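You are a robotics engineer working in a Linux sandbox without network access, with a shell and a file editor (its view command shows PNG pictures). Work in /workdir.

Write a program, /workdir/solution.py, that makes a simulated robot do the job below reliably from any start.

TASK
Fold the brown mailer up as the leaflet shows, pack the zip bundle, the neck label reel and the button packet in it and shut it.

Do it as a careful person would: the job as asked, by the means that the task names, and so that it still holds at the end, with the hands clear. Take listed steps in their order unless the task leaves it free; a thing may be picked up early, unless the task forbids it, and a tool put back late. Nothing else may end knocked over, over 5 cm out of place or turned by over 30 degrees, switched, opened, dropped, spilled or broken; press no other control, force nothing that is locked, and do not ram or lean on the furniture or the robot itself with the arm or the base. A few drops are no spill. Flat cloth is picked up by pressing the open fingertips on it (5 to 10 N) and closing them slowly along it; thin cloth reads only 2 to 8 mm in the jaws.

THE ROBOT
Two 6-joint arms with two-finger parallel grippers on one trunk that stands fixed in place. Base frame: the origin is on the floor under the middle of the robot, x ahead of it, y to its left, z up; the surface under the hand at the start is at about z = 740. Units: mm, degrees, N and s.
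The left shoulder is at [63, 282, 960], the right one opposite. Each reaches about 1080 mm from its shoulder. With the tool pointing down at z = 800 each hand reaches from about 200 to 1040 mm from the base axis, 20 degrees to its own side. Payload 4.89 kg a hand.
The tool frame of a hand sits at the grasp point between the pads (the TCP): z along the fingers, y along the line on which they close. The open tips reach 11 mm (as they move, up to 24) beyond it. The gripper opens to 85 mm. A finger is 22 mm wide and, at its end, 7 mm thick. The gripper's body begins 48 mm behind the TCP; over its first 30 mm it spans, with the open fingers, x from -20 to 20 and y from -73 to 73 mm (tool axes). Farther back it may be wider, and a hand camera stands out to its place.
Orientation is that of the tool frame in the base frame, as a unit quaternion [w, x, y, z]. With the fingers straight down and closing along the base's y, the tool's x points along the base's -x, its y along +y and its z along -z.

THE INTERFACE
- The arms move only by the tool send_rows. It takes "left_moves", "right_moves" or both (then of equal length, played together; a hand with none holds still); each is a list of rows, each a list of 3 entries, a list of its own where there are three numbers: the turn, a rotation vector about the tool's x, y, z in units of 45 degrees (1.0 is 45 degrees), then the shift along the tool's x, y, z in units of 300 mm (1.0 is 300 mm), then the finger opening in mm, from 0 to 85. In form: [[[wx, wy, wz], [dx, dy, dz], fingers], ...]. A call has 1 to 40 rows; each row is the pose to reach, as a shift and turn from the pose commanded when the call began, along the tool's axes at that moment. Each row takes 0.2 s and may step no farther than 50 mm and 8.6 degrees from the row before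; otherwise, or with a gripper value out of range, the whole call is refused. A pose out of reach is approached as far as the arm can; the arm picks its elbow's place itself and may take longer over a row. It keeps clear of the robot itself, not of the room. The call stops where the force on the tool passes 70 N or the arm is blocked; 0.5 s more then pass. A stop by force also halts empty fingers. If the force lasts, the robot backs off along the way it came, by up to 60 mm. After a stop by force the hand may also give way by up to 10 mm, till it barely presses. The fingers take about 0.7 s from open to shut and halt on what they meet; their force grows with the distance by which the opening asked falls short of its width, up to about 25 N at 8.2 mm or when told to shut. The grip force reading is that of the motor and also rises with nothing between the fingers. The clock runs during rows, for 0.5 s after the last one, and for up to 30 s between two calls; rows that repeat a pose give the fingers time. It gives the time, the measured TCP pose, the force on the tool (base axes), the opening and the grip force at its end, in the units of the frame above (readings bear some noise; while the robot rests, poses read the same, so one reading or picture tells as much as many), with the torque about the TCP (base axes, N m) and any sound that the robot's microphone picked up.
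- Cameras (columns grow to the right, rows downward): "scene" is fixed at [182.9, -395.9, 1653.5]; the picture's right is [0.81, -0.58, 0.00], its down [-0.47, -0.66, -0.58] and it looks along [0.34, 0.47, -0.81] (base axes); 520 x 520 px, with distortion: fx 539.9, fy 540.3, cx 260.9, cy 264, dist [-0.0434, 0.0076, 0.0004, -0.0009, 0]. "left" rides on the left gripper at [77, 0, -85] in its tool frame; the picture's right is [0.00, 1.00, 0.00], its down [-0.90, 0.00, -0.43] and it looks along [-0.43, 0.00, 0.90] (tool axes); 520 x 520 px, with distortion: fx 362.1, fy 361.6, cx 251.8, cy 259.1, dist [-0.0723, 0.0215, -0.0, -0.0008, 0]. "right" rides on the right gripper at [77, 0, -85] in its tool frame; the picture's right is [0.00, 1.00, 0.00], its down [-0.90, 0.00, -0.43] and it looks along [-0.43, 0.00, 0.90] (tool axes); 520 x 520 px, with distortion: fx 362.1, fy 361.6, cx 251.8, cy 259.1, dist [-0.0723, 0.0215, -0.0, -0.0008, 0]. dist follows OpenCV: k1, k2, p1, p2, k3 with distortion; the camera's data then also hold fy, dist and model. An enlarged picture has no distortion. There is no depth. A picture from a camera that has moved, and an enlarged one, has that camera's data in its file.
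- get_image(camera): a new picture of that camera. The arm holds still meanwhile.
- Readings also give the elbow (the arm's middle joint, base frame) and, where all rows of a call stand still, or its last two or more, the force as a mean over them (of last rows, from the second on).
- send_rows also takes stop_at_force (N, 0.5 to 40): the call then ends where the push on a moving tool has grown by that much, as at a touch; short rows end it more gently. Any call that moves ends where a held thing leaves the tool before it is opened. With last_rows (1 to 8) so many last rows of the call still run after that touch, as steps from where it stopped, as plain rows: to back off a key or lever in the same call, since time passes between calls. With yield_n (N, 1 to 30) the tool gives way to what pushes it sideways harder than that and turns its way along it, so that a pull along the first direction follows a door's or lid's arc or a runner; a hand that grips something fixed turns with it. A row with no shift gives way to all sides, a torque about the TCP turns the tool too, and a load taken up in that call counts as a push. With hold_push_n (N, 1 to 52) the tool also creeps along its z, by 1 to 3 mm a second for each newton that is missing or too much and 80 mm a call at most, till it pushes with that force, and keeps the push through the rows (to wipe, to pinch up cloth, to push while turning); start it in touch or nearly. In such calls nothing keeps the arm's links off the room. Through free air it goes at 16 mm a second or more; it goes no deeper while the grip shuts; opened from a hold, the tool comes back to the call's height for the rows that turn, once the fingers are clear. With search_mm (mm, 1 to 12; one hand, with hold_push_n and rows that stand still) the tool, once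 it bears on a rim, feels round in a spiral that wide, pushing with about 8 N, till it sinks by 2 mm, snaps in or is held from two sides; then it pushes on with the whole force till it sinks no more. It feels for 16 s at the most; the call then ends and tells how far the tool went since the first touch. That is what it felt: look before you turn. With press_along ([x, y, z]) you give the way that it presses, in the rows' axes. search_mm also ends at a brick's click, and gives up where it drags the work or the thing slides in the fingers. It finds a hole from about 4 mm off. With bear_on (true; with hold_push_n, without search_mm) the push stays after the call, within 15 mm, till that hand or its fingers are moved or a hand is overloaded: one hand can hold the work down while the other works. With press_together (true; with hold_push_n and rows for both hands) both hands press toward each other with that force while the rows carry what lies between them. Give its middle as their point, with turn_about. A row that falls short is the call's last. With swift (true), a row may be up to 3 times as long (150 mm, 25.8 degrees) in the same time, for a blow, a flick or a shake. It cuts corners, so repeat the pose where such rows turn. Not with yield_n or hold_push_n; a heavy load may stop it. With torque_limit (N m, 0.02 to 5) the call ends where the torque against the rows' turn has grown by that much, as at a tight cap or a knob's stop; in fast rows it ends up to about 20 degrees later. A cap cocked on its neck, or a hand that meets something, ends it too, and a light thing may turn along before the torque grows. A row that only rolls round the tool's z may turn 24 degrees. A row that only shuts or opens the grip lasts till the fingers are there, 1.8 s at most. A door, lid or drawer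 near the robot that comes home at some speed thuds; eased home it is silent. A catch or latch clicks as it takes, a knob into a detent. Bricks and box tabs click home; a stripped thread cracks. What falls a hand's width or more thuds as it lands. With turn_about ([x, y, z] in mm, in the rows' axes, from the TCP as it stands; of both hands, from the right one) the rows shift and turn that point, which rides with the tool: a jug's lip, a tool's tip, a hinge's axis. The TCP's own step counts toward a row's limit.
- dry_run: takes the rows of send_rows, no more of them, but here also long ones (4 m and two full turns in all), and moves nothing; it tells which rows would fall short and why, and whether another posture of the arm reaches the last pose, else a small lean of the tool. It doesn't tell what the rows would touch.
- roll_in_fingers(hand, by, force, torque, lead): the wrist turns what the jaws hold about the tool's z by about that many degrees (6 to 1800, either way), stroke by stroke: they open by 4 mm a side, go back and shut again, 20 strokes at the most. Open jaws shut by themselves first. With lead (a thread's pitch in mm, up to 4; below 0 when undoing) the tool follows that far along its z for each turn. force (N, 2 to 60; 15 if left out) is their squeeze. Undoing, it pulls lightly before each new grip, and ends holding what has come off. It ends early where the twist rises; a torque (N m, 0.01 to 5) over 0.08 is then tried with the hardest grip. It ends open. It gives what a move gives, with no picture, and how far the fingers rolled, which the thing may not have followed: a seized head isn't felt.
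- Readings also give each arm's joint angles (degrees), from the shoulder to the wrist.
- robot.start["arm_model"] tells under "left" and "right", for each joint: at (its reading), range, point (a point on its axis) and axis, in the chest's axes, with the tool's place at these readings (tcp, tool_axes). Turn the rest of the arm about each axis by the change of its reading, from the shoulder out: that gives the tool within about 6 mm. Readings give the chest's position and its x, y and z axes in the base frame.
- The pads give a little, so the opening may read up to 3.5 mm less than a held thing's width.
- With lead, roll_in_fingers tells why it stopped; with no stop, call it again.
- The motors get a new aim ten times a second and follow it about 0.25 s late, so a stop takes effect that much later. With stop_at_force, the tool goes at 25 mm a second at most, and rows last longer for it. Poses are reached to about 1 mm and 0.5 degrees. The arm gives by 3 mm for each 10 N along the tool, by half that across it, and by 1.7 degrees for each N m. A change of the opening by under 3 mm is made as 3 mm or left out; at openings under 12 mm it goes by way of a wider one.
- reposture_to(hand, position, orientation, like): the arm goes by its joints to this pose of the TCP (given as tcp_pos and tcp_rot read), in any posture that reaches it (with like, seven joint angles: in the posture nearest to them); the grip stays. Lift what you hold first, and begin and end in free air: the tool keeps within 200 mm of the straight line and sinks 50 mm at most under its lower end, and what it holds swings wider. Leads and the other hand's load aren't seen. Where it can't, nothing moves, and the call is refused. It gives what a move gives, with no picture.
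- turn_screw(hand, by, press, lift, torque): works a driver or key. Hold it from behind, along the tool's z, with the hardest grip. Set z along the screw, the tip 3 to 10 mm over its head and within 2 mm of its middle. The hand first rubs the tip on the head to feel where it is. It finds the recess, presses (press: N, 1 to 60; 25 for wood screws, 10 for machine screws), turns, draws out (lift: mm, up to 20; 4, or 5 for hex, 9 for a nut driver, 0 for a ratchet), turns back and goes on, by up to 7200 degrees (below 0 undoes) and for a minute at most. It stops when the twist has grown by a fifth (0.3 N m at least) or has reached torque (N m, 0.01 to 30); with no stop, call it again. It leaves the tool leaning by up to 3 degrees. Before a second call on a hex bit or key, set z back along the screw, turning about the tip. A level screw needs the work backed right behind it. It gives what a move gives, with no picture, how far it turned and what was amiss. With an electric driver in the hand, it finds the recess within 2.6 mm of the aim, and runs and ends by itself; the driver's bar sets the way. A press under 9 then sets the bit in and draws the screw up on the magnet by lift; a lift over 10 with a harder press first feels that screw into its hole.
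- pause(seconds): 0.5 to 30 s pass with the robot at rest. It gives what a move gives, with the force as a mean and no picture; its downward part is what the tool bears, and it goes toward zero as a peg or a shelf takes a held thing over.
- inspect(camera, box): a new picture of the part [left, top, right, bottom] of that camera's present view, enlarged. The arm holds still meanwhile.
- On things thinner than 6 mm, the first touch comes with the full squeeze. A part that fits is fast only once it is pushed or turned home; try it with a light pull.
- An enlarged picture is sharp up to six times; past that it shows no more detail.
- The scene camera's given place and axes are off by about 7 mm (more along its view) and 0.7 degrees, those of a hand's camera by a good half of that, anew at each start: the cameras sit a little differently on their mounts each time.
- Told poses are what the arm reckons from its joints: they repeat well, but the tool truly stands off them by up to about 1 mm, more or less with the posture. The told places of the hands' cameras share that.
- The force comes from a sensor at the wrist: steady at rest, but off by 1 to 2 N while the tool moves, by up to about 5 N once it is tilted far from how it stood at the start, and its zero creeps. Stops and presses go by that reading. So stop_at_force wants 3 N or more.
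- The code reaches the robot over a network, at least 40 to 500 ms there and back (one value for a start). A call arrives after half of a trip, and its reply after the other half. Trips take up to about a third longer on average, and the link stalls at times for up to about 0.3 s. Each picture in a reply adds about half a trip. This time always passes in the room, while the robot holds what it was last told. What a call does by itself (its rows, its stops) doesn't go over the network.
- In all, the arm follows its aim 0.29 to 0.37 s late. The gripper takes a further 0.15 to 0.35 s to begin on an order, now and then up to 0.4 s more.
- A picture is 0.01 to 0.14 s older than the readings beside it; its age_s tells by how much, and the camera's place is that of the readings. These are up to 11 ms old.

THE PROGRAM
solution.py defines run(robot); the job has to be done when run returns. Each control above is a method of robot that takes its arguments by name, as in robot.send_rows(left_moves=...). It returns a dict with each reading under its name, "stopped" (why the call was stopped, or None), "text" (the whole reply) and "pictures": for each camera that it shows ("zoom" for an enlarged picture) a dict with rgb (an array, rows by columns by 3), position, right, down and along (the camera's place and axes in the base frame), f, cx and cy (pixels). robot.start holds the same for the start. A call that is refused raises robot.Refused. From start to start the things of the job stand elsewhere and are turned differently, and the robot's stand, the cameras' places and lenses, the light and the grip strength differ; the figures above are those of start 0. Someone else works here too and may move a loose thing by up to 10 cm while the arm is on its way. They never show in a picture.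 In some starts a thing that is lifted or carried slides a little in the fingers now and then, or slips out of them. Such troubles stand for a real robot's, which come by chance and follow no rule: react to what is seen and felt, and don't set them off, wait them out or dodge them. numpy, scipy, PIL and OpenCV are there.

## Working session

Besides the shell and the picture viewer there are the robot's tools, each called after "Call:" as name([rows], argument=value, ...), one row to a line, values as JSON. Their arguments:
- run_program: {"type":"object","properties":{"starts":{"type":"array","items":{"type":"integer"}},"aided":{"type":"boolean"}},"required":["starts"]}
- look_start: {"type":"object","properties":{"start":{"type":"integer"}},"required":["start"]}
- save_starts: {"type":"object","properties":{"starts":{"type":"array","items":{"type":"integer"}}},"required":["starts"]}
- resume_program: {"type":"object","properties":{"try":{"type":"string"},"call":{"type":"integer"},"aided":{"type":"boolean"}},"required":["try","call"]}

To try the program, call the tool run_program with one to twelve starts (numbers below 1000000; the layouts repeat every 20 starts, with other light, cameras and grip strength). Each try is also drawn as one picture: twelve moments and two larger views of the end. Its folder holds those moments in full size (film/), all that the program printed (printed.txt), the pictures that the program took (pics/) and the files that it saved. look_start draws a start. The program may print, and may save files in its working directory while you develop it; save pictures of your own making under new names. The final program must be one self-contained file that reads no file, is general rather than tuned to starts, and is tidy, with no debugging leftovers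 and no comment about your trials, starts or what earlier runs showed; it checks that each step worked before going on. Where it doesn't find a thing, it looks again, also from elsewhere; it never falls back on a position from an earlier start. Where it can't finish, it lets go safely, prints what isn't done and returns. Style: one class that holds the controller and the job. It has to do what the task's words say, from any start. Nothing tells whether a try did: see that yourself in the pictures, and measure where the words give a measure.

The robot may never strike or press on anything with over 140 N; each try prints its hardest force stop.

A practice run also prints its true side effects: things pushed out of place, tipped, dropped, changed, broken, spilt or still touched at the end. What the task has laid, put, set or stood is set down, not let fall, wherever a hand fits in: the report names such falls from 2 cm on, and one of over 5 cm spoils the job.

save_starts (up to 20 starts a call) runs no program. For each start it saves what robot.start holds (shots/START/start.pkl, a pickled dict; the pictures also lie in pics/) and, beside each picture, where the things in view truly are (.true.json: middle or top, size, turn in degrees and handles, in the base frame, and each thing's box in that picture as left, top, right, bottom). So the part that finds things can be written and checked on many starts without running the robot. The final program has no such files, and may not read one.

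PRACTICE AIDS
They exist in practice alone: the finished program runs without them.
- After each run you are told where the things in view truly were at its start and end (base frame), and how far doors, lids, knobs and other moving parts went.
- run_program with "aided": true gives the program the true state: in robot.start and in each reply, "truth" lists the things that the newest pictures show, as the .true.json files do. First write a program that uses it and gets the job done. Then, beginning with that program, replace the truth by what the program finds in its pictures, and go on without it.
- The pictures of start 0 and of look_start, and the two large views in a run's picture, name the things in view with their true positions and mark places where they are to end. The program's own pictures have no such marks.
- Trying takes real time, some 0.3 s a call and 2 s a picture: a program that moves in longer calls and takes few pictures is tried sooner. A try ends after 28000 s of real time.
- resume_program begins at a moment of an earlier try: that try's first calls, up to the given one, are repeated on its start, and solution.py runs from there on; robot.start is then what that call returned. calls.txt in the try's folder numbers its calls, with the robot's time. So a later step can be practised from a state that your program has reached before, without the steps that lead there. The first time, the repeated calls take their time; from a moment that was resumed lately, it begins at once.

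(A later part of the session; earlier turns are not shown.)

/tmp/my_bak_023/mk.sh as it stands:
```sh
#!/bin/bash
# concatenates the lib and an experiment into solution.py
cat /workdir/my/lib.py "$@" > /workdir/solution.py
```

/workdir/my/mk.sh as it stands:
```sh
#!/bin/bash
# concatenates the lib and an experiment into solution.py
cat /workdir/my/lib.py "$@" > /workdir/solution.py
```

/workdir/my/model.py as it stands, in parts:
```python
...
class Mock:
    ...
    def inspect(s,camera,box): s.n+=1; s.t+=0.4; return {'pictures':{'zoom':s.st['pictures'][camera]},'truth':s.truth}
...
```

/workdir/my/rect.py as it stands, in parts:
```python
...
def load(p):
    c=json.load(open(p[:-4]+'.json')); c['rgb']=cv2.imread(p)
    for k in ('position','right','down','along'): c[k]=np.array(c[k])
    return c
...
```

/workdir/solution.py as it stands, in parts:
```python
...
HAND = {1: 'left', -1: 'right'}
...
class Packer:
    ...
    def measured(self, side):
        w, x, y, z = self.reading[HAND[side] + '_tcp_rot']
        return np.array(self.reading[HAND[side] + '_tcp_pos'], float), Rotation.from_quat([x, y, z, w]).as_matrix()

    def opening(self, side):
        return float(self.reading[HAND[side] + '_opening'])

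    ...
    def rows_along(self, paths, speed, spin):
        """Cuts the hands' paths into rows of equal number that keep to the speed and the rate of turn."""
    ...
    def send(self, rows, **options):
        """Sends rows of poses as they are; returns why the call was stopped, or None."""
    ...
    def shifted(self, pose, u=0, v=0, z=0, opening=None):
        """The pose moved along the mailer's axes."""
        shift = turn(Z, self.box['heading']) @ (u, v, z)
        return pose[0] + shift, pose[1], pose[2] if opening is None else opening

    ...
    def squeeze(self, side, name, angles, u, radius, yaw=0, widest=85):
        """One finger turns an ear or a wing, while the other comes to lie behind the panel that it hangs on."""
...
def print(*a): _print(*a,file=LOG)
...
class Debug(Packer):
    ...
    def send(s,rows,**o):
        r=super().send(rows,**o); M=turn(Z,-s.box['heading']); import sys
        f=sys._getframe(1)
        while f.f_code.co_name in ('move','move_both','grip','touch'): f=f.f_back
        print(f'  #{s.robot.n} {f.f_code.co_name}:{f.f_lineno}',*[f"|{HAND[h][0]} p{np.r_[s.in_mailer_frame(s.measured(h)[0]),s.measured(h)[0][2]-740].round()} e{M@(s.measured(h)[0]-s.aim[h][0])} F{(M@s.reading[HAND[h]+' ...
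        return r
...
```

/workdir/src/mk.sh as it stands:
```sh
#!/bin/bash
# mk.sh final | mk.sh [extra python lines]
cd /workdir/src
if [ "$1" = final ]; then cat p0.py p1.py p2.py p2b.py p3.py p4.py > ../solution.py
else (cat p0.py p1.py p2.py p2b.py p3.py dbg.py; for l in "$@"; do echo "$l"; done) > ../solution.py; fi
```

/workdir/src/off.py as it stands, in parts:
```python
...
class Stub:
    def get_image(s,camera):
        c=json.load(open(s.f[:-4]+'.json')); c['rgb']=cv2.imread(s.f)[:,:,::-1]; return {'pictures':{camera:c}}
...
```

```bash
cd /workdir/src && sed -i "s/^src=.*/src=''.join(open('\/workdir\/src\/'+f).read() for f in ('p0.py','p1.py','p2.py','p2b.py','p3.py'))/" off.py && python3 /tmp/e1.py
```

```text
front 0 g 0.0 step 0.0 A [-68.8 131.5  19.5] [-68.8 120.5  38.5] B [-68.8 131.5  19.5] [-68.8 120.5  38.5]
front 20 g 0.0 step 13.7 A [-55.2 133.   19.9] [-55.2 122.   39. ] B [-55.2 133.   19.9] [-55.2 122.   39. ]
front 40 g 17.0 step 7.3 A [-56.9 130.4  20.5] [-56.9 119.4  39.5] B [-39.9 130.4  20.5] [-39.9 119.4  39.5]
front 60 g 30.4 step 11.2 A [-56.9 122.   20.9] [-56.9 111.   40. ] B [-26.5 122.   20.9] [-26.5 111.   40. ]
front 80 g 37.6 step 13.5 A [-56.9 109.6  21.2] [-56.9  98.6  40.2] B [-19.3 109.6  21.2] [-19.3  98.6  40.2]
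front 100 g 40.1 step 14.3 A [-56.9  95.6  21.3] [-56.9  84.6  40.3] B [-16.8  95.6  21.3] [-16.8  84.6  40.3]
front 115 g 38.8 step 10.3 A [-56.9  85.2  21.2] [-56.9  74.2  40.3] B [-18.1  85.2  21.2] [-18.1  74.2  40.3]
front 130 g 34.6 step 9.9 A [-56.9  75.1  21.1] [-56.9  64.1  40.1] B [-22.3  75.1  21.1] [-22.3  64.1  40.1]
front 148 g 26.9 step 12.0 A [-56.9  63.1  20.8] [-56.9  52.1  39.9] B [-30.   63.1  20.8] [-30.   52.1  39.9]
back 0 g 0.0 step 0.0 A [ 68.8 131.5  19.5] [ 68.8 120.5  38.5] B [ 68.8 131.5  19.5] [ 68.8 120.5  38.5]
back 20 g 0.0 step 13.7 A [ 55.2 133.   19.9] [ 55.2 122.   39. ] B [ 55.2 133.   19.9] [ 55.2 122.   39. ]
back 40 g 17.0 step 7.3 A [ 39.9 130.4  20.5] [ 39.9 119.4  39.5] B [ 56.9 130.4  20.5] [ 56.9 119.4  39.5]
back 60 g 29.0 step 11.7 A [ 26.2 122.1  20.9] [ 26.8 111.1  40. ] B [ 55.2 123.6  20.9] [ 55.8 112.6  40. ]
back 80 g 36.0 step 12.6 A [ 18.7 110.   21.2] [19.9 99.  40.2] B [ 54.5 113.7  21.2] [ 55.7 102.8  40.2]
back 100 g 39.7 step 13.5 A [15.8 95.6 21.3] [17.7 84.8 40.3] B [ 54.9 102.5  21.3] [56.8 91.7 40.3]
back 115 g 40.3 step 9.6 A [16.9 85.5 21.2] [19.2 74.7 40.3] B [56.4 93.8 21.2] [58.7 83.1 40.3]
back 130 g 38.9 step 9.5 A [20.7 75.7 21.1] [23.4 65.  40.1] B [58.5 85.1 21.1] [61.1 74.4 40.1]
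back 148 g 35.6 step 12.3 A [27.8 63.9 20.8] [30.8 53.4 39.9] B [62.  73.7 20.8] [65.  63.2 39.9]
wing 0 g 0.0 step 0.0 A [ 72.5 135.5 124.4] [ 72.5 124.5 143.4] B [ 72.5 135.5 124.4] [ 72.5 124.5 143.4]
wing 15 g 0.0 step 23.5 A [ 49.  136.3 124.1] [ 49.  125.3 143.2] B [ 49.  136.3 124.1] [ 49.  125.3 143.2]
wing 40 g 24.4 step 12.0 A [ 27.5 129.2 121.9] [ 27.5 118.2 140.9] B [ 51.9 129.2 121.9] [ 51.9 118.2 140.9]
wing 60 g 37.5 step 13.3 A [ 16.6 117.6 122. ] [ 16.6 106.6 141.1] B [ 54.  117.6 122. ] [ 54.  106.6 141.1]
wing 80 g 45.5 step 15.8 A [ 10.7 102.9 123.2] [ 10.7  91.9 142.2] B [ 56.2 102.9 123.2] [ 56.2  91.9 142.2]
wing 100 g 48.0 step 17.1 A [ 10.4  86.3 124.8] [ 10.4  75.3 143.9] B [ 58.4  86.3 124.8] [ 58.4  75.3 143.9]
wing 115 g 46.1 step 12.1 A [ 12.2  73.9 124.8] [ 12.2  62.9 143.9] B [ 58.4  73.9 124.8] [ 58.4  62.9 143.9]
wing 130 g 40.9 step 11.4 A [ 17.5  62.1 124.8] [ 17.5  51.1 143.9] B [ 58.4  62.1 124.8] [ 58.4  51.1 143.9]
wing 145 g 32.4 step 10.3 A [ 26.   51.9 124.8] [ 26.   40.9 143.9] B [ 58.4  51.9 124.8] [ 58.4  40.9 143.9]
wing 158 g 22.8 step 7.8 A [ 35.6  45.1 124.8] [ 35.6  34.1 143.9] B [ 58.4  45.1 124.8] [ 58.4  34.1 143.9]
```

```bash
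cd /workdir/src
cat > res.py <<'E'

def resumed(robot,d,state,look=None):
    P=Debug(robot); d='/workdir/runs/'+d
    for k,v in pickle.load(open(f'{d}/state_{state:03d}.pkl','rb')).items(): setattr(P,k,v)
    if look is not None:
        P.box=[L for L in pickle.load(open(d+'/looks.pkl','rb'))['looks'] if L['pics'][-1][0]==look][0]['after']
        for h in HAND: P.aim[h]=(*P.measured(h),0 if P.opening(h)<5 else min(85,P.opening(h)))
    return P
E
cat > /tmp/x1.py <<'E'
def run(robot):
    P=resumed(robot,'029_start36',78,83); side=1; wall='front'; name='left front ear'; end=-1; self=P
    def at(angle, yaw=0, widest=85, radius=40, standing=max(self.box[wall], 88)):
        return self.squeeze(side, name, {wall: standing, name: angle}, 82 * end, radius, yaw * (end > 0), widest)
    first = at(0, 0, 0, 36, self.box[wall] - 3); P.aim[1]=self.shifted(first, u=14 * end)
    steps = ((0, 0, 0, 36), (20, 0, 0, 36), (40, 0, 25, 38), (60, 3, 45), (80, 6, 55), (100, 10), (115, 12), (130, 14), (148, 16, 85, 42))
    rows=P.rows_along({1:[at(*s) for s in steps]},60,40); print(len(rows[1]),[round(r[2]) for r in rows[1]])
    P.send({1:rows[1][:N]})
    r=robot.get_image(camera='left'); r=robot.inspect(camera='scene',box=[60,60,330,330])
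E
./mk.sh "$(cat res.py /tmp/x1.py)" "N=40"; tail -3 ../solution.py
```

```text
    P.send({1:rows[1][:N]})
    r=robot.get_image(camera='left'); r=robot.inspect(camera='scene',box=[60,60,330,330])
N=40
```

Call:
resume_program(try="029_start36", call=89, aided=true)

```text
start 36: the program ran to its end; ended at 212 s after 3 calls; force stops 0; side effects: trims box front is still touched; trims box back is still touched; trims box right back ear is still touched; trims box left front ear is still touched; picture: runs/030_start36/film.png
truly, at the start (base frame, mm): brown mailer middle [426.0, 113.0, 741.0], turned -96.0 degrees; zip bundle middle [618.0, 430.0, 748.0], turned -19.0 degrees; brown mailer inside top [430.0, 113.0, 743.0], turned -96.0 degrees; neck label reel middle [422.0, -244.0, 748.0], turned 61.0 degrees; button packet middle [508.0, -197.0, 748.0], turned -57.0 degrees; brown mailer right inner wall middle [404.0, -92.0, 741.0], turned to 0.0 degrees (shut 90.0, open 0.0); brown mailer right back ear middle [502.0, -10.0, 741.0], turned to 0.0 degrees (shut 90.0, open 0.0); brown mailer right lid wing middle [591.0, -13.0, 741.0], turned to 0.0 degrees (shut 90.0, open 0.0); brown mailer right wall top middle [408.0, -54.0, 741.0], turned to 0.0 degrees (shut 90.0, open 0.0); brown mailer right outer wall middle [413.0, -15.0, 741.0], turned to -0.0 degrees (shut 90.0, open 0.0); brown mailer left inner wall middle [448.0, 318.0, 741.0], turned to 0.0 degrees (shut 90.0, open 0.0); brown mailer left wall top middle [444.0, 280.0, 741.0], turned to 0.0 degrees (shut 90.0, open 0.0); brown mailer left back ear middle [526.0, 217.0, 741.0], turned to 0.0 degrees (shut 90.0, open 0.0); brown mailer left lid wing middle [613.0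, 202.0, 741.0], turned to 0.0 degrees (shut 90.0, open 0.0); brown mailer right front ear middle [326.0, 9.0, 741.0], turned to -0.0 degrees (shut 90.0, open 0.0); brown mailer left outer wall middle [440.0, 241.0, 741.0], turned to -0.0 degrees (shut 90.0, open 0.0)
truly, at the end (base frame, mm): brown mailer middle [446.0, -17.0, 745.0], turned -86.0 degrees; zip bundle middle [618.0, 430.0, 748.0], turned -19.0 degrees; brown mailer inside top [450.0, -17.0, 747.0], turned -86.0 degrees; neck label reel middle [501.0, -391.0, 748.0], turned 96.0 degrees; button packet middle [602.0, -390.0, 748.0], turned -90.0 degrees; brown mailer left front ear middle [409.0, 83.0, 780.0], turned to 54.8 degrees (shut 90.0, open 0.0); brown mailer right back ear middle [507.0, -128.0, 775.0], turned to 5.0 degrees (shut 90.0, open 0.0); brown mailer left outer wall middle [437.0, 111.0, 745.0], turned to -8.5 degrees (shut 90.0, open 0.0); brown mailer left back ear middle [470.0, 76.0, 783.0], turned to 84.6 degrees (shut 90.0, open 0.0); brown mailer right lid wing middle [510.0, -126.0, 864.0], turned to 0.0 degrees (shut 90.0, open 0.0); brown mailer right outer wall middle [456.0, -146.0, 742.0], turned to 2.3 degrees (shut 90.0, open 0.0); brown mailer left wall top middle [434.0, 150.0, 741.0], turned to 6.2 degrees (shut 90.0, open 0.0); brown mailer back wall middle [501.0, -14.0, 781.0], turned to 89.1 degrees (shut 90.0, open 0.0); brown mailer right wall top middle [459.0, -184.0, 742.0], turned to 1.2 degrees (shut 90.0, open 0.0); brown mailer right front ear middle [405.0, -136.0, 774.0], turned to -0.9 degrees (shut 90.0, open 0.0); brown mailer left inner wall middle [431.0, 188.0, 742.0], turned to 1.1 degrees (shut 90.0, open 0.0)
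truly, parts that move: brown mailer right inner wall turns from 90 (shut) to 0 (open) degrees: 0 at the start, 0 to 0 on the way, 0 at the end; brown mailer right back ear turns from 90 (shut) to 0 (open) degrees: 0 at the start, -1 to 5 on the way, 5 at the end; brown mailer right lid wing turns from 90 (shut) to 0 (open) degrees: 0 at the start, 0 to 0 on the way, 0 at the end; brown mailer right wall top turns from 90 (shut) to 0 (open) degrees: 0 at the start, 0 to 1.2 on the way, 1.2 at the end; brown mailer right outer wall turns from 90 (shut) to 0 (open) degrees: -0 at the start, -0 to 2.4 on the way, 2.3 at the end; brown mailer left inner wall turns from 90 (shut) to 0 (open) degrees: 0 at the start, 0 to 1.2 on the way, 1.1 at the end; brown mailer left wall top turns from 90 (shut) to 0 (open) degrees: 0 at the start, 0 to 6.3 on the way, 6.2 at the end; brown mailer left back ear turns from 90 (shut) to 0 (open) degrees: 0 at the start, -4.5 to 147.4 on the way, 84.6 at the end
```

```bash
cd /workdir; cat runs/030_start36/log.txt | cut -c1-250; ls runs/030_start36/pics runs/030_start36/film | tail -24; tail -4 runs/030_start36/calls.txt
```

```text
13 [0, 0, 0, 0, 17, 30, 38, 38, 40, 40, 39, 35, 27]
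  #1 run:1241 |l p[-45.  90.  47.] e[-1.9 12.3  5.2] F[-13.  41.  14.] o31.1 c[  0.8 -17.5] z5 h4 b=89 lfe=55 lbe=85 lO=-9 lT=6 rbe=5 rO=2
runs/030_start36/film:
00_0s.png
01_10s.png
02_29s.png
03_42s.png
04_55s.png
05_67s.png
06_93s.png
07_109s.png
08_127s.png
09_149s.png
10_196s.png
11_212s.png

runs/030_start36/pics:
116_left.json
116_left.png
117_zoom.json
117_zoom.png
89 208.1 s send_rows
90 211.9 s send_rows
91 212.0 s get_image
92 212.1 s inspect
```

View /workdir/runs/030_start36/film.png

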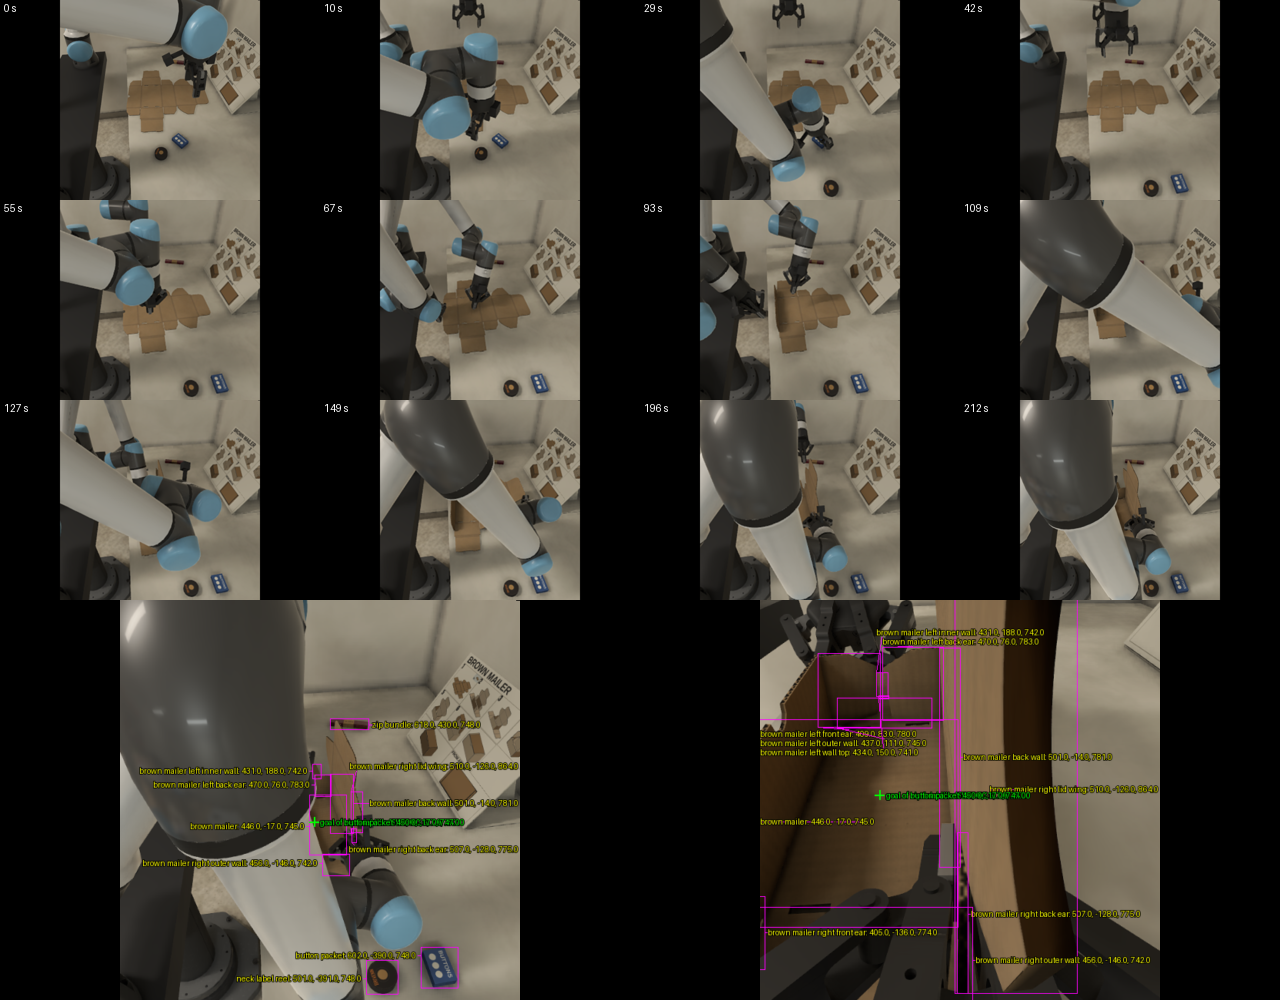

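```bash
cd /workdir && python3 -c "
import cv2,numpy as np
a=cv2.imread('runs/030_start36/pics/116_left.png'); a=np.clip(a*1.8,0,255).astype('uint8'); cv2.imwrite('my/m.png',cv2.resize(a[200:520,90:410],None,fx=2,fy=2,interpolation=cv2.INTER_CUBIC))"
```

```text
(no output)
```

View /workdir/my/m.png

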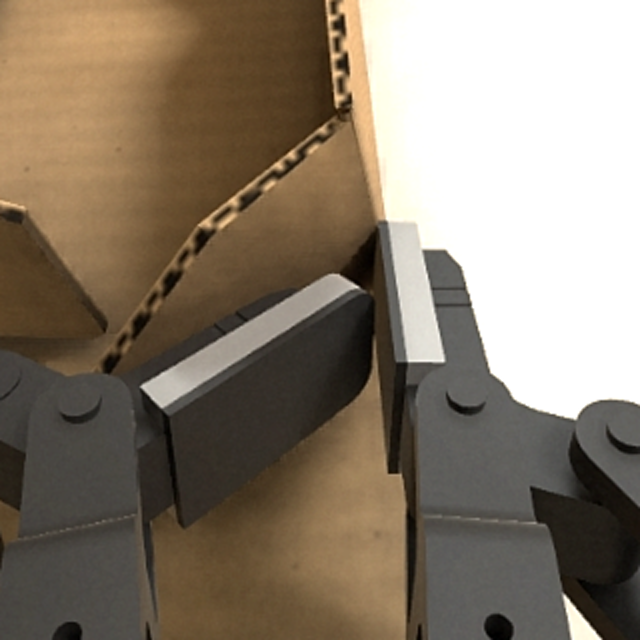

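```bash
cd /workdir
for s in 36 30 35 33 24 28; do echo == $s; grep -h "raise_front\|raise_back" runs/029_start$s/log.txt | grep "|r" | sed 's/ p\[[^]]*\]//; s/ e\[[^]]*\]//; s/ c\[.*//' | tr '\n' ' ' | sed 's/  */ /g; s/raise_//g; s/o0.0//g'; echo; done; for s in 30 28; do awk '/== close_side 1/{f=1} /== close_side -1/{f=0} f' runs/029_start$s/log.txt | grep "roll_wall" | cut -c1-200 | sed 's/ c\[[^]]*\]//' | head -16; done
```

```text
== 36
 #39 front:790 |r F[ 1. -0. 0.]  #43 front:793 |r F[ 1. -0. 1.]  #44 front:795 |r F[-6. -2. 6.]  #46 front:798 |r F[1. 0. 1.]  #47 front:799 |r F[0. 0. 0.]  #71 back:876 |r F[ 0. -2. 0.]  #72 back:877 |r F[ 2. -0. 2.]  #74 back:879 |r F[ 0. -0. 0.]  
== 30
 #48 front:790 |r F[ 1. -1. 1.]  #52 front:793 |r F[-0. -1. 0.]  #53 front:795 |r F[-5. -1. 6.]  #55 front:798 |r F[ 1. -1. 1.]  #56 front:799 |r F[-0. -0. -0.]  #80 back:876 |r F[-4. -3. -0.]  #81 back:877 |r F[-2. -3. 1.]  #83 back:879 |r F[-4. -2. -0.]  
== 35
 #58 front:790 |r F[-0. 1. 0.]  #62 front:793 |r F[-0. 1. 1.]  #63 front:795 |r F[-5. 0. 5.]  #65 front:798 |r F[-0. 0. 0.]  #66 front:799 |r F[-0. 1. -0.]  #90 back:876 |r F[ 1. -1. 1.]  #91 back:877 |r F[ 2. -0. 2.]  #93 back:879 |r F[0. 0. 0.]  
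== 33
 #48 front:790 |r F[ 0. 0. -1.]  #52 front:793 |r F[-1. -0. -0.]  #53 front:795 |r F[-8. -0. 4.]  #55 front:798 |r F[-1. 0. -1.]  #56 front:799 |r F[-2. 0. -2.]  #80 back:876 |r F[-0. -0. -1.]  #81 back:877 |r F[2. 2. 1.]  #83 back:879 |r F[ 1. 1. -1.]  
== 24
 #39 front:790 |r F[1. 0. 1.]  #43 front:793 |r F[1. 0. 1.]  #44 front:795 |r F[-2. 1. 7.]  #46 front:798 |r F[2. 1. 2.]  #47 front:799 |r F[2. 1. 1.]  #71 back:876 |r F[-3. 0. 3.]  #72 back:877 |r F[-1. -0. 5.]  #74 back:879 |r F[-3. 1. 3.]  
== 28
 #48 front:790 |r F[2. 1. 0.]  #52 front:793 |r F[1. 0. 1.]  #53 front:795 |r F[-3. -1. 5.]  #55 front:798 |r F[2. 0. 1.]  #56 front:799 |r F[2. 1. 0.]  #80 back:876 |r F[-1. -0. -0.]  #81 back:877 |r F[2. 1. 1.]  #83 back:879 |r F[ 0. 0. -1.]  
  #103 roll_wall:949 |r p[  64. -107.   65.] e[-1.  -0.5  0.5] F[-5. -3. -2.] o2.9 |l p[-12. 280.  83.] e[-0.4  0.1 -0.3] F[-0. -0. -0.] o0.0 z25 h0 f=83 b=77 rO=2
  #104 roll_wall:950 |l p[-12. 240.  23.] e[0.1 1.2 0. ] F[-0.  4.  0.] o0.0 z24 h0 b=77 rO=2
  #105 roll_wall:951 |r p[ 58. -99.  51.] e[-0.7 -0.5  1.9] F[-5. -3.  6.] o2.9 z2 h0 b=87 lO=10 lT=5 lI=5
  #106 roll_wall:952 |l p[-12. 121. 127.] e[ 0.  -0.2  0.5] F[0. 0. 0.] o50.4 z2 h0 b=87 lfe=90 lbe=90 lO=90 lT=7 lI=6
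  #107 roll_wall:955 |l p[-12.  83.  92.] e[-0.3 -0.   1.1] F[-1. -0.  2.] o44.9 z1 h0 b=87 lfe=89 lbe=89 lO=88 lT=73 lI=12
  #108 roll_wall:957 |l p[-12.  81.  86.] e[0.2 0.1 1.4] F[0. 1. 2.] o40.8 z1 h0 b=87 lfe=90 lbe=89 lO=89 lT=85 lI=14
  #109 roll_wall:957 |l p[-12.  79.  78.] e[-0.2  0.3  1.3] F[0. 1. 3.] o40.8 z1 h0 b=87 lfe=91 lbe=89 lO=90 lT=87 lI=27
  #110 roll_wall:957 |l p[-12.  79.  70.] e[-0.3  0.1  1.7] F[-0.  1.  4.] o36.0 z1 h0 f=83 b=87 lfe=91 lbe=90 lO=90 lT=88 lI=42
  #111 roll_wall:957 |l p[-12.  78.  58.] e[-0.3 -0.1  0.9] F[0. 0. 2.] o31.6 z1 h0 f=83 b=87 lfe=91 lbe=90 lO=90 lT=89 lI=60
  #112 roll_wall:959 |l p[-12.  73.  44.] e[0.1 0.2 0.6] F[-0.  1.  2.] o44.9 z1 h0 f=84 b=87 lfe=90 lbe=89 lO=89 lT=90 lI=56
  #113 roll_wall:961 |l p[-11.  75.  32.] e[1.  1.4 2.8] F[-0.  6.  9.] o44.5 z1 h0 f=84 b=87 lfe=93 lbe=95 lO=90 lT=91 lI=62
  #114 roll_wall:961 |l p[-12.  79.  32.] e[0.5 0.4 1.3] F[1. 4. 4.] o33.1 z1 h0 f=84 b=87 lfe=93 lbe=94 lO=90 lT=91 lI=70
  #115 roll_wall:961 |l p[-12.  83.  32.] e[ 0.  -0.1 -0.1] F[ 1. -1.  0.] o25.6 z2 h0 f=84 b=87 lfe=90 lbe=90 lO=90 lT=82 lI=85 STOP stopped in row 2 (left hand): the held thing left the
  #116 roll_wall:961 |l p[-12.  83.  32.] e[0. 0. 0.] F[ 1. -1.  0.] o25.6 z2 h0 f=84 b=87 lfe=90 lbe=90 lO=90 lT=82 lI=85
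  #117 roll_wall:961 |l p[-12.  87.  31.] e[ 0.1  0.2 -0.7] F[ 0. -0. -0.] o17.2 z2 h0 f=84 b=87 lfe=90 lbe=90 lO=90 lT=77 lI=102 STOP stopped in row 2 (left hand): the held thing left th
  #118 roll_wall:961 |l p[-12.  87.  31.] e[-0.1  0.1 -0.6] F[-0. -0. -0.] o17.2 z2 h0 f=84 b=87 lfe=90 lbe=90 lO=90 lT=78 lI=102
  #103 roll_wall:949 |r p[  61. -106.   65.] e[ 1.4 -0.2  0.1] F[ 1.  0. -2.] o2.9 |l p[-12. 280.  83.] e[ 0.2 -0.   0.2] F[2. 0. 0.] o0.0 z25 h-0 f=83 b=78 rO=2
  #104 roll_wall:950 |l p[-12. 239.  24.] e[0.  1.  0.5] F[-0.  7.  1.] o0.0 z20 h-0 b=76 lO=-2 lT=7 lI=7 rO=2
  #105 roll_wall:951 |r p[ 54. -99.  52.] e[ 0.9 -0.7  2.4] F[-1. -0.  6.] o2.9 z2 h-0 b=87 lO=10 lT=5 lI=5
  #106 roll_wall:952 |l p[-12. 121. 127.] e[-0.2  0.1  0.7] F[1. 0. 1.] o50.0 z1 h-0 b=87 lfe=90 lbe=90 lO=90 lT=7 lI=6
  #107 roll_wall:955 |l p[-12.  83.  91.] e[0.2 0.1 0.9] F[ 1. -0.  2.] o43.9 z1 h-0 b=87 lfe=89 lbe=89 lO=88 lT=73 lI=12
  #108 roll_wall:957 |l p[-12.  81.  85.] e[-0.2  0.5  1. ] F[2. 0. 2.] o41.0 z1 h-0 b=87 lfe=89 lbe=89 lO=88 lT=85 lI=13
  #109 roll_wall:957 |l p[-12.  79.  78.] e[0.1 0.2 0.8] F[1. 0. 2.] o41.0 z1 h-0 b=87 lfe=90 lbe=89 lO=89 lT=87 lI=27
  #110 roll_wall:957 |l p[-12.  78.  70.] e[-0.2 -0.1  0.8] F[ 0. -0.  3.] o37.4 z1 h-0 f=83 b=87 lfe=89 lbe=89 lO=88 lT=89 lI=42
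  #111 roll_wall:957 |l p[-12.  78.  57.] e[-0.1 -0.6  0.2] F[-0.  0.  2.] o33.5 z1 h-0 f=83 b=87 lfe=89 lbe=89 lO=89 lT=89 lI=59
  #112 roll_wall:959 |l p[-12.  73.  44.] e[-0.2 -0.1  0.8] F[0. 1. 2.] o43.9 z1 h-0 f=83 b=87 lfe=89 lbe=89 lO=89 lT=89 lI=57
  #113 roll_wall:961 |l p[-12.  74.  34.] e[-0.1  0.8  4.9] F[-2.  4. 11.] o44.3 z1 h-0 f=84 b=87 lfe=93 lbe=90 lO=90 lT=90 lI=62
  #114 roll_wall:961 |l p[-13.  79.  31.] e[-0.6  0.8  0.6] F[-0.  0.  0.] o32.4 z2 h-0 f=84 b=87 lfe=93 lbe=90 lO=90 lT=90 lI=71 STOP stopped in row 2 (left hand): the held thing left th
  #115 roll_wall:961 |l p[-11.  79.  31.] e[ 0.6  0.6 -0. ] F[-1.  2.  2.] o32.4 z2 h-0 f=84 b=87 lfe=93 lbe=90 lO=90 lT=90 lI=71
  #116 roll_wall:961 |l p[-11.  82.  32.] e[ 0.8 -0.4  0.1] F[ 0. -0.  2.] o24.1 z2 h-0 f=84 b=87 lfe=90 lbe=90 lO=90 lT=81 lI=86
  #117 roll_wall:961 |l p[-12.  87.  32.] e[ 0.2 -0.2  0.5] F[ 1. -2.  2.] o15.8 z1 h-0 f=84 b=87 lfe=89 lbe=89 lO=90 lT=72 lI=103
  #118 roll_wall:961 |l p[-12.  89.  33.] e[ 0.3 -0.6  0.6] F[-1. -2.  4.] o10.4 z2 h-0 f=84 b=87 lfe=90 lbe=90 lO=90 lT=69 lI=110
```

```bash
cd /workdir && for s in 36 30 28; do echo == $s; grep -h "press_down" runs/029_start$s/log.txt | cut -c1-100 | sed 's/ c\[.*//; s/press_down://' | awk 'NR%3!=1'; done; echo; for s in 33 28; do awk '/== fold_wing -1/{f=1} f' runs/029_start$s/log.txt | grep "fold_wing\|shut" | cut -c1-190 | sed 's/ c\[[^]]*\]//; s/ [lr][fb]e=[0-9]*//g; s/ [lr][OTI]=[0-9]*//g'; done
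```

```text
== 36
  #41 266 |l p[28.  5. 29.] e[ 0.7 -1.3 15.1] F[0. 1. 2.] o0.0
  #42 268 |l p[29.  5. 28.] e[ 0.9 -1.2 -1.4] F[-9.  4. 46.] o0.0
  #60 266 |l p[-3. -0. 27.] e[ 0.4 -0.1 13.7] F[ 0. -0.  2.] o0.0
  #61 268 |l p[-2.  0. 26.] e[ 0.5  0.2 -1.6] F[-3.  2. 44.] o0.0
  #69 266 |l p[  9. 168.  22.] e[ 0.5  0.2 17.3] F[ 1. -0.  1.] o70.0
  #70 268 |l p[ 10. 167.  20.] e[ 1.2 -0.4 -2. ] F[-2. -3. 43.] o73.5
== 30
  #50 266 |l p[28.  6. 29.] e[ 0.7 -0.9 14.8] F[-1. -0.  2.] o0.0
  #51 268 |l p[29.  6. 27.] e[ 1.1 -0.9 -1.4] F[-12.   2.  45.] o0.0
  #69 266 |l p[-3. -1. 27.] e[ 0.4 -1.2 13.7] F[-0. -0.  2.] o0.0
  #70 268 |l p[-3. -1. 25.] e[ 0.3 -0.9 -1.7] F[-5.  5. 43.] o0.0
  #78 266 |l p[ 11. 168.  22.] e[ 1.6  0.4 17.2] F[0. 0. 2.] o70.5
  #79 268 |l p[ 11. 167.  21.] e[ 2.  -0.2 -1.6] F[-5. -4. 44.] o73.6
  #269 266 |r p[   0. -104.   86.] e[ 0.3 -1.6 10.3] F[-2. -2.  2.] o70.5
  #270 268 |r p[   1. -103.   85.] e[ 0.9 -1.4 -0.9] F[-5. -0. 26.] o72.0
  #280 266 |r p[  -0. -102.   87.] e[-0.3 -0.1 11.1] F[-2. -2.  2.] o70.5
  #281 268 |r p[   1. -102.   86.] e[ 0.6 -0.1 -1.4] F[-5. -3. 23.] o69.9
== 28
  #50 266 |l p[27.  7. 28.] e[-1.  -0.1 14.5] F[1. 1. 3.] o0.0
  #51 268 |l p[27.  6. 27.] e[-0.4 -0.4 -1.3] F[-10.   4.  45.] o0.0
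  #69 266 |l p[-3.  0. 27.] e[ 0.   0.4 13.2] F[ 1. -1.  3.] o0.0
  #70 268 |l p[-3.  1. 25.] e[ 0.   0.6 -1.4] F[-5.  5. 44.] o0.0
  #78 266 |l p[ 10. 168.  22.] e[ 1.2 -0.  17. ] F[1. 0. 2.] o70.6
  #79 268 |l p[ 11. 167.  21.] e[ 1.5 -0.6 -1.6] F[-3. -3. 46.] o73.4
  #268 266 |r p[   1. -103.   87.] e[ 1.4 -0.6 11.4] F[ 0. -1.  2.] o69.8
  #269 268 |r p[   2. -102.   86.] e[ 1.9  0.1 -1.2] F[-3. -1. 24.] o72.4
  #279 266 |r p[  -0. -102.   87.] e[-0.3 -0.4 11.4] F[ 0. -1.  2.] o69.8
  #280 268 |r p[   1. -102.   86.] e[ 0.6  0.4 -1.1] F[-3. -0. 25.] o72.4

== fold_wing -1 t=603 call 255 edge 450.0
  #258 fold_wing:1061 |l p[-54.  36.  66.] e[ 1.1 -0.7  2.1] F[-1.  3.  8.] o2.8 z2 h-0 f=90 b=90
  #259 fold_wing:1064 |r p[  89. -150.  145.] e[ 0.1  0.1 -0.3] F[ 0.  0. -0.] o0.0 z2 h0 f=90 b=90
  #260 fold_wing:1067 |r p[ 47. -60. 146.] e[ 0.4 -0.1  0.1] F[-1. -1. -2.] o22.8 z2 h1 f=90 tF=65 rW=157
  #262 fold_wing:1069 |r p[  36. -175.  166.] e[-0.4 -0.1  0.4] F[ 0.  0. -2.] o44.5 z2 h0 f=90 b=91 rW=91
LOOK #267 fold_wing -1 [556.7   0.6   0.3] f=90 b=91 tF=63 rW=90 (332 0.97) ERR [0.7 0.6 0.3] 
RESULT fold_wing -1 True
== fold_wing 1 t=638 call 267 edge 450.0
  #271 fold_wing:1064 |l p[ 89. 150. 146.] e[-0.4 -0.9  1.2] F[-0.  2.  2.] o0.0 z2 h-0 f=90 b=91 rW=91
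  #272 fold_wing:1067 |l p[ 47.  60. 147.] e[-0.  -0.4  1.1] F[-1.  3.  3.] o23.2 z2 h-0 Lid=-2 tF=65 lW=157 rW=90
  #274 fold_wing:1069 |l p[ 36. 174. 165.] e[ 0.1 -0.8 -0.4] F[-1.  1.  3.] o44.5 z1 h-0 f=90 b=90 lW=91 rW=90
LOOK #278 fold_wing 1 [556.8   0.5   0.4] f=90 b=90 tF=63 lW=89 rW=89 (339 0.98) ERR [0.8 0.5 0.4] 
RESULT fold_wing 1 True
== shut t=673 call 278 edge 450.0
  #282 shut:1101 |l p[ 53.  10. 222.] e[-0.7 -0.3  1.8] F[0. 0. 0.] o42.8 z2 h-0 f=90 b=90 tF=65 lW=91 rW=90
  #283 shut:1106 |l p[ 37.  10. 186.] e[-0.6 -0.3  1.9] F[-0. -0.  2.] o49.5 z1 h-0 f=90 b=90 Lid=3 tF=99 lW=91 rW=90
  #284 shut:1106 |l p[ 14.   9. 170.] e[-0.  -1.   3.7] F[1. 0. 5.] o40.0 z1 h-0 f=90 b=91 Lid=14 tF=113 lW=91 rW=90
  #285 shut:1106 |l p[-16.   9. 145.] e[-0.1 -1.3  4.7] F[-1.  1.  6.] o40.5 z1 h-0 f=90 Lid=38 tF=115 lW=91 rW=90
  #286 shut:1106 |l p[-22.   8. 121.] e[-0.5 -2.   3.5] F[-2. -0.  5.] o48.0 z1 h-0 f=90 Lid=56 tF=114 lW=91 rW=90
  #287 shut:1106 |l p[-24.   8. 118.] e[ 0.5 -1.9  3.8] F[0. 1. 5.] o47.5 z1 h-0 f=90 Lid=58 tF=113 lW=91 rW=90
  #288 shut:1107 |l p[-74.   8.  94.] e[ 0.6 -2.1  1.6] F[ 2. -1.  2.] o80.8 z1 h1 f=90 Lid=83 tF=96 lW=91 rW=90
  #289 shut:1109 |l p[-72.   8.  80.] e[ 2.3 -2.3  4.9] F[2. 1. 9.] o82.0 z1 h1 f=89 Lid=92 tF=88 rW=90
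  #291 shut:1111 |l p[-74.   9. 147.] e[ 0.5 -1.2  1.3] F[-0. -0. -0.] o80.0 z2 h1 f=89 b=91 Lid=92 tF=88 rW=90
LOOK #298 shut [556.4   0.8   0.8] f=90 b=91 Lid=86 tF=91 lW=89 rW=89 (415 0.99) ERR [ 0.4  0.8 -0.2] Lid-5
RESULT shut True
The mailer is packed and shut.
== fold_wing -1 t=538 call 254 edge 402.0
  #257 fold_wing:1061 |l p[-55.  36.  66.] e[1.  0.1 2.1] F[2. 2. 5.] o2.9 z2 h-0 f=90 b=90
  #258 fold_wing:1064 |r p[  90. -150.  145.] e[0.9 0.1 0.1] F[-1.  0. -1.] o0.0 z2 h0 f=90 b=90
  #259 fold_wing:1067 |r p[ 48. -60. 146.] e[ 0.9 -0.3 -0.3] F[-2. -1.  0.] o20.9 z1 h0 f=90 tF=65 rW=159
  #261 fold_wing:1069 |r p[  37. -176.  166.] e[ 0.6 -0.5  0.6] F[-1.  1. -1.] o43.6 z1 h0 f=90 b=90 rW=90
LOOK #266 fold_wing -1 [522.    0.4  -0. ] f=90 b=90 tF=63 lW=2 rW=89 (351 0.97) ERR [ 2.   0.4 -0. ] lT+5
RESULT fold_wing -1 True
== fold_wing 1 t=572 call 266 edge 402.0
  #270 fold_wing:1064 |l p[ 88. 150. 145.] e[-0.7 -0.8  0.1] F[2. 1. 0.] o0.0 z2 h0 f=90 b=90 rW=90
  #271 fold_wing:1067 |l p[ 46.  59. 147.] e[-1.4 -0.8  0.4] F[2. 1. 1.] o22.7 z2 h0 Lid=-2 tF=65 lW=157 rW=89
  #273 fold_wing:1069 |l p[ 36. 174. 164.] e[-0.  -0.8 -0.9] F[2. 0. 1.] o43.6 z1 h0 f=90 b=91 lW=90 rW=89
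LOOK #277 fold_wing 1 [521.8   0.5   0.3] f=90 b=91 tF=63 lW=90 rW=89 (332 0.98) ERR [1.8 0.5 0.3] lT+5
RESULT fold_wing 1 True
== shut t=605 call 277 edge 402.0
  #281 shut:1101 |l p[ 53.  10. 220.] e[-0.2 -0.2  0.5] F[-1.  1.  0.] o43.2 z1 h-0 f=90 b=91 tF=65 lW=90 rW=89
  #282 shut:1106 |l p[ 38.  10. 185.] e[0.1 0.2 1.3] F[-0.  1.  2.] o49.3 z1 h-0 f=90 b=90 Lid=3 tF=100 lW=90 rW=89
  #283 shut:1106 |l p[ 15.  10. 169.] e[0.4 0.4 2.3] F[-0.  1.  4.] o41.8 z1 h-0 b=91 Lid=13 tF=115 lW=90 rW=89
  #284 shut:1106 |l p[-15.  10. 143.] e[0.  0.2 2.7] F[-1.  0.  6.] o39.6 z1 h-0 f=90 Lid=39 tF=119 lW=90 rW=89
  #285 shut:1106 |l p[-22.  10. 120.] e[-0.6 -0.2  2.4] F[-1. -1.  6.] o47.2 z1 h-0 f=90 Lid=56 tF=118 lW=90 rW=89
  #286 shut:1106 |l p[-24.  10. 117.] e[ 0.7 -0.1  2.2] F[1. 0. 5.] o47.2 z1 h-0 f=90 Lid=59 tF=116 lW=90 rW=89
  #287 shut:1107 |l p[-75.  10.  93.] e[0.1 0.3 0.7] F[1. 1. 1.] o79.9 z1 h-0 f=89 Lid=84 tF=95 lW=90 rW=89
  #288 shut:1109 |l p[-73.  10.  81.] e[ 1.5 -0.1  5.1] F[ 2.  1. 10.] o81.7 z1 h-0 f=89 Lid=92 tF=88 rW=89
  #290 shut:1111 |l p[-75.  10. 146.] e[-0.3 -0.1  0.5] F[-1.  0. -0.] o79.9 z1 h-0 f=89 b=91 Lid=91 tF=88 rW=89
LOOK #297 shut [521.4   0.9   0.4] f=90 b=91 Lid=86 tF=91 lW=90 rW=89 (421 0.99) ERR [1.4 0.9 0.4] Lid-5 lT+5
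RESULT shut True
The mailer is packed and shut.
```

```bash
cd /workdir && grep -h "^LOOK" runs/029_start{30,35,33,24,28}/log.txt | python3 -c "
import sys,re,collections
D=collections.OrderedDict()
for l in sys.stdin:
    m=re.match(r'LOOK #\d+ (.*?) \[.*\((\d+) ([\d.]+)\)',l); D.setdefault(m[1],[]).append((int(m[2]),float(m[3])))
for k,v in D.items(): print(k,sorted(x[0] for x in v),min(x[1] for x in v))
"; grep -h "^LOOK.*shut" runs/029_start*/log.txt | cut -c1-150; grep -h "^LOOK.*\(raise_front\|_back\|bend\)" runs/029_start{30,35,33,24,28,36}/log.txt | grep " f=" | sed 's/LOOK #[0-9]* //; s/\[[^]]*\]//' | sort | cut -c1-150
```

```text
make_room [475, 488, 506, 509, 515] 0.98
raise_front [462, 462, 473, 476, 477, 477, 481, 484, 485, 488, 488, 491, 492, 495] 0.98
lift_back [431, 434, 443, 449, 574] 0.98
raise_back [445, 446, 448, 450, 453] 0.99
close_side 1 [173, 173, 175, 179, 179, 355, 361, 366, 366, 371] 0.98
close_side -1 [169, 173, 174, 175, 178, 330, 330, 335, 340, 341] 0.98
pack neck label reel [149, 150, 150, 153, 160, 325, 327, 330, 339, 341] 0.97
pack button packet [151, 154, 155, 156, 156, 332, 334, 335, 339, 341] 0.96
pack zip bundle [176, 176, 177, 179, 180, 323, 323, 333, 335, 337, 340] 0.96
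bend_flap [160, 161, 164, 179, 194, 328, 333, 335, 338, 342] 0.97
fold_wing -1 [332, 341, 349, 351, 359] 0.97
fold_wing 1 [332, 339, 346, 353, 363] 0.97
shut [415, 421, 429, 430, 454] 0.99
LOOK #298 shut [446.7  -0.3   0.1] f=90 b=91 Lid=87 tF=90 lfe=90 lbe=90 lW=89 lO=89 lT=89 rfe=90 rbe=90 rW=89 rO=89 rT=90 (454 0.99) ERR [0.7 0.7 0.1]
LOOK #297 shut [521.4   0.9   0.4] f=90 b=91 Lid=86 tF=91 lfe=90 lbe=90 lW=90 lO=89 lT=93 rfe=90 rbe=90 rW=89 rO=88 rT=90 (421 0.99) ERR [1.4 0.9 0.4]
LOOK #298 shut [556.5   2.   -0.1] f=90 b=91 Lid=87 tF=90 lfe=90 lbe=90 lW=89 lO=89 lT=93 rfe=90 rbe=90 rW=89 rO=89 rT=90 (430 0.99) ERR [ 0.5 -1.  -0
LOOK #298 shut [556.4   0.8   0.8] f=90 b=91 Lid=86 tF=91 lfe=90 lbe=90 lW=89 lO=89 lT=90 rfe=90 rbe=90 rW=89 rO=89 rT=90 (415 0.99) ERR [ 0.4  0.8 -0
LOOK #307 shut [445.9   1.3   0.3] f=90 b=91 Lid=86 tF=90 lfe=90 lbe=90 lW=89 lO=89 lT=89 rfe=90 rbe=90 rW=88 rO=88 rT=90 (429 0.99) ERR [ 0.9 -0.7  0
bend_flap  f=86 b=89 Lid=2 lfe=90 lbe=90 lO=89 lT=90 rfe=90 rbe=90 rO=89 rT=90 (179 0.98) ERR [ 0.8  0.8 -0.6] f-4
bend_flap  f=86 b=89 Lid=2 lfe=90 lbe=90 lO=89 lT=90 rfe=90 rbe=90 rO=89 rT=90 (194 0.98) ERR [ 0.5 -0.8  0.1] f-4
bend_flap  f=88 b=89 lfe=90 lbe=90 lO=89 lT=93 rfe=90 rbe=90 rO=89 rT=90 (161 0.98) ERR [ 2.   1.1 -0.2] lT+5
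bend_flap  f=90 b=89 Lid=2 tF=-2 lfe=90 lbe=90 lO=89 lT=90 rfe=90 rbe=90 rO=89 rT=90 (160 0.98) ERR [0.8 0.4 0.4] 
bend_flap  f=90 b=89 Lid=2 tF=63 lfe=90 lbe=90 lW=2 lO=89 lT=89 rfe=90 rbe=90 rO=89 rT=90 (335 0.97) ERR [ 0.9  0.2 -0.1] 
bend_flap  f=90 b=89 Lid=2 tF=63 lfe=90 lbe=90 lW=2 lO=89 lT=90 rfe=90 rbe=90 rO=88 rT=90 (338 0.97) ERR [1.7 0.2 0.5] 
bend_flap  f=90 b=89 Lid=2 tF=63 lfe=90 lbe=90 lW=2 lO=89 lT=93 rfe=90 rbe=90 rO=89 rT=90 (342 0.97) ERR [ 0.7 -0.7 -0.2] lT+4
bend_flap  f=90 b=89 tF=-2 lfe=90 lbe=90 lO=89 lT=93 rfe=90 rbe=90 rO=89 rT=90 (164 0.99) ERR [ 0.3 -0.7 -0.6] lT+3
bend_flap  f=90 b=89 tF=63 lfe=90 lbe=90 lW=2 lO=89 lT=93 rfe=90 rbe=90 rO=88 rT=90 (333 0.97) ERR [2.1 0.7 0.1] lT+5
bend_flap  f=90 b=90 Lid=2 tF=63 lfe=90 lbe=90 lW=2 lO=89 lT=90 rfe=90 rbe=90 rO=88 rT=90 (328 0.97) ERR [ 1.2 -0.7  0.3] 
lift_back  f=78 tF=2 lfe=-2 lT=2 rfe=-2 r=31 (574 0.99) ERR [-7.1 -1.   0.4] 
lift_back  f=81 Lid=-2 tF=2 lfe=-2 lT=2 rfe=-2 r=32 (560 0.98) ERR [-8.2 -0.9  0.4] 
lift_back  f=82 b=33 Lid=2 tF=2 lT=3 rO=-2 rT=2 (449 0.98) ERR [ 1.9  0.2 -0.1] 
lift_back  f=82 b=34 Lid=2 tF=3 lT=2 rO=-2 rT=2 (443 0.98) ERR [0.9 0.4 0.2] 
lift_back  f=83 b=33 Lid=2 tF=2 lT=2 rT=2 (434 0.98) ERR [ 0.6  0.7 -0.3] 
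lift_back  f=83 b=33 tF=3 rfe=-2 rO=-2 rT=3 (431 0.98) ERR [ 0.  -0.8 -0.1] 
raise_back  f=79 b=79 Lid=2 (446 0.99) ERR [ 0.1 -1.  -0.4] 
raise_back  f=82 b=79 Lid=2 lT=2 rfe=-2 rT=2 (436 0.99) ERR [-0.9 -1.9 -0.5] 
raise_back  f=83 b=78 Lid=3 lT=2 rT=2 (450 0.99) ERR [1.  0.5 0.2] 
raise_back  f=83 b=78 Lid=3 tF=-2 rO=-2 rT=4 (453 0.99) ERR [ 0.3 -0.4 -0.9] 
raise_back  f=83 b=79 Lid=3 lT=2 rO=-2 rT=3 (445 0.99) ERR [0.5 0.2 0.2] 
raise_back  f=84 b=79 Lid=2 lT=2 rT=2 (448 0.99) ERR [ 0.3  0.8 -0.3] 
raise_front  f=2 Lid=-2 lO=-2 lT=3 rT=2 (485 0.99) ERR [ 1.2 -1.1 -0.2] 
raise_front  f=2 Lid=-2 lO=-3 lT=3 rO=-2 rT=3 (477 0.99) ERR [ 1.  -0.2 -0.4] 
raise_front  f=2 Lid=-2 lW=-2 lO=-2 lT=2 rT=2 (462 0.99) ERR [ 0.5 -1.1 -0. ] 
raise_front  f=2 Lid=-2 lfe=-2 lO=-2 lT=2 rfe=-2 rT=2 (488 0.98) ERR [ 0.6 -0.1  0.6] 
raise_front  f=2 lO=-2 lT=3 rO=-3 rT=3 (478 0.98) ERR [-0.1 -1.4  0.1] rT+3
raise_front  f=2 lfe=-2 lbe=-2 lO=-2 lT=2 rO=-2 rT=3 (484 0.99) ERR [ 1.  -0.4  0.3] 
raise_front  f=82 Lid=-2 lO=-3 lT=3 rO=-2 rT=2 (488 0.99) ERR [ 0.7 -0.3 -0.3] lT+3
raise_front  f=83 Lid=-2 lO=-2 lT=3 rO=-2 rT=2 (491 0.99) ERR [ 1.5  0.4 -0.3] 
raise_front  f=83 Lid=-2 lW=-2 rO=-2 rT=3 (476 0.99) ERR [ 0.5 -0.8 -1. ] 
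raise_front  f=83 Lid=-2 tF=2 lO=-2 lT=3 rO=-3 rT=4 (491 0.99) ERR [-0.4 -0.9  0.2] rO-3 rT+4
raise_front  f=83 Lid=-2 tF=2 lT=2 (495 0.99) ERR [ 0.9 -1.3 -0.1] 
raise_front  f=83 lbe=-2 lO=-2 lT=2 rO=-2 rT=2 (492 0.99) ERR [0.5 0.6 0.4] 
```

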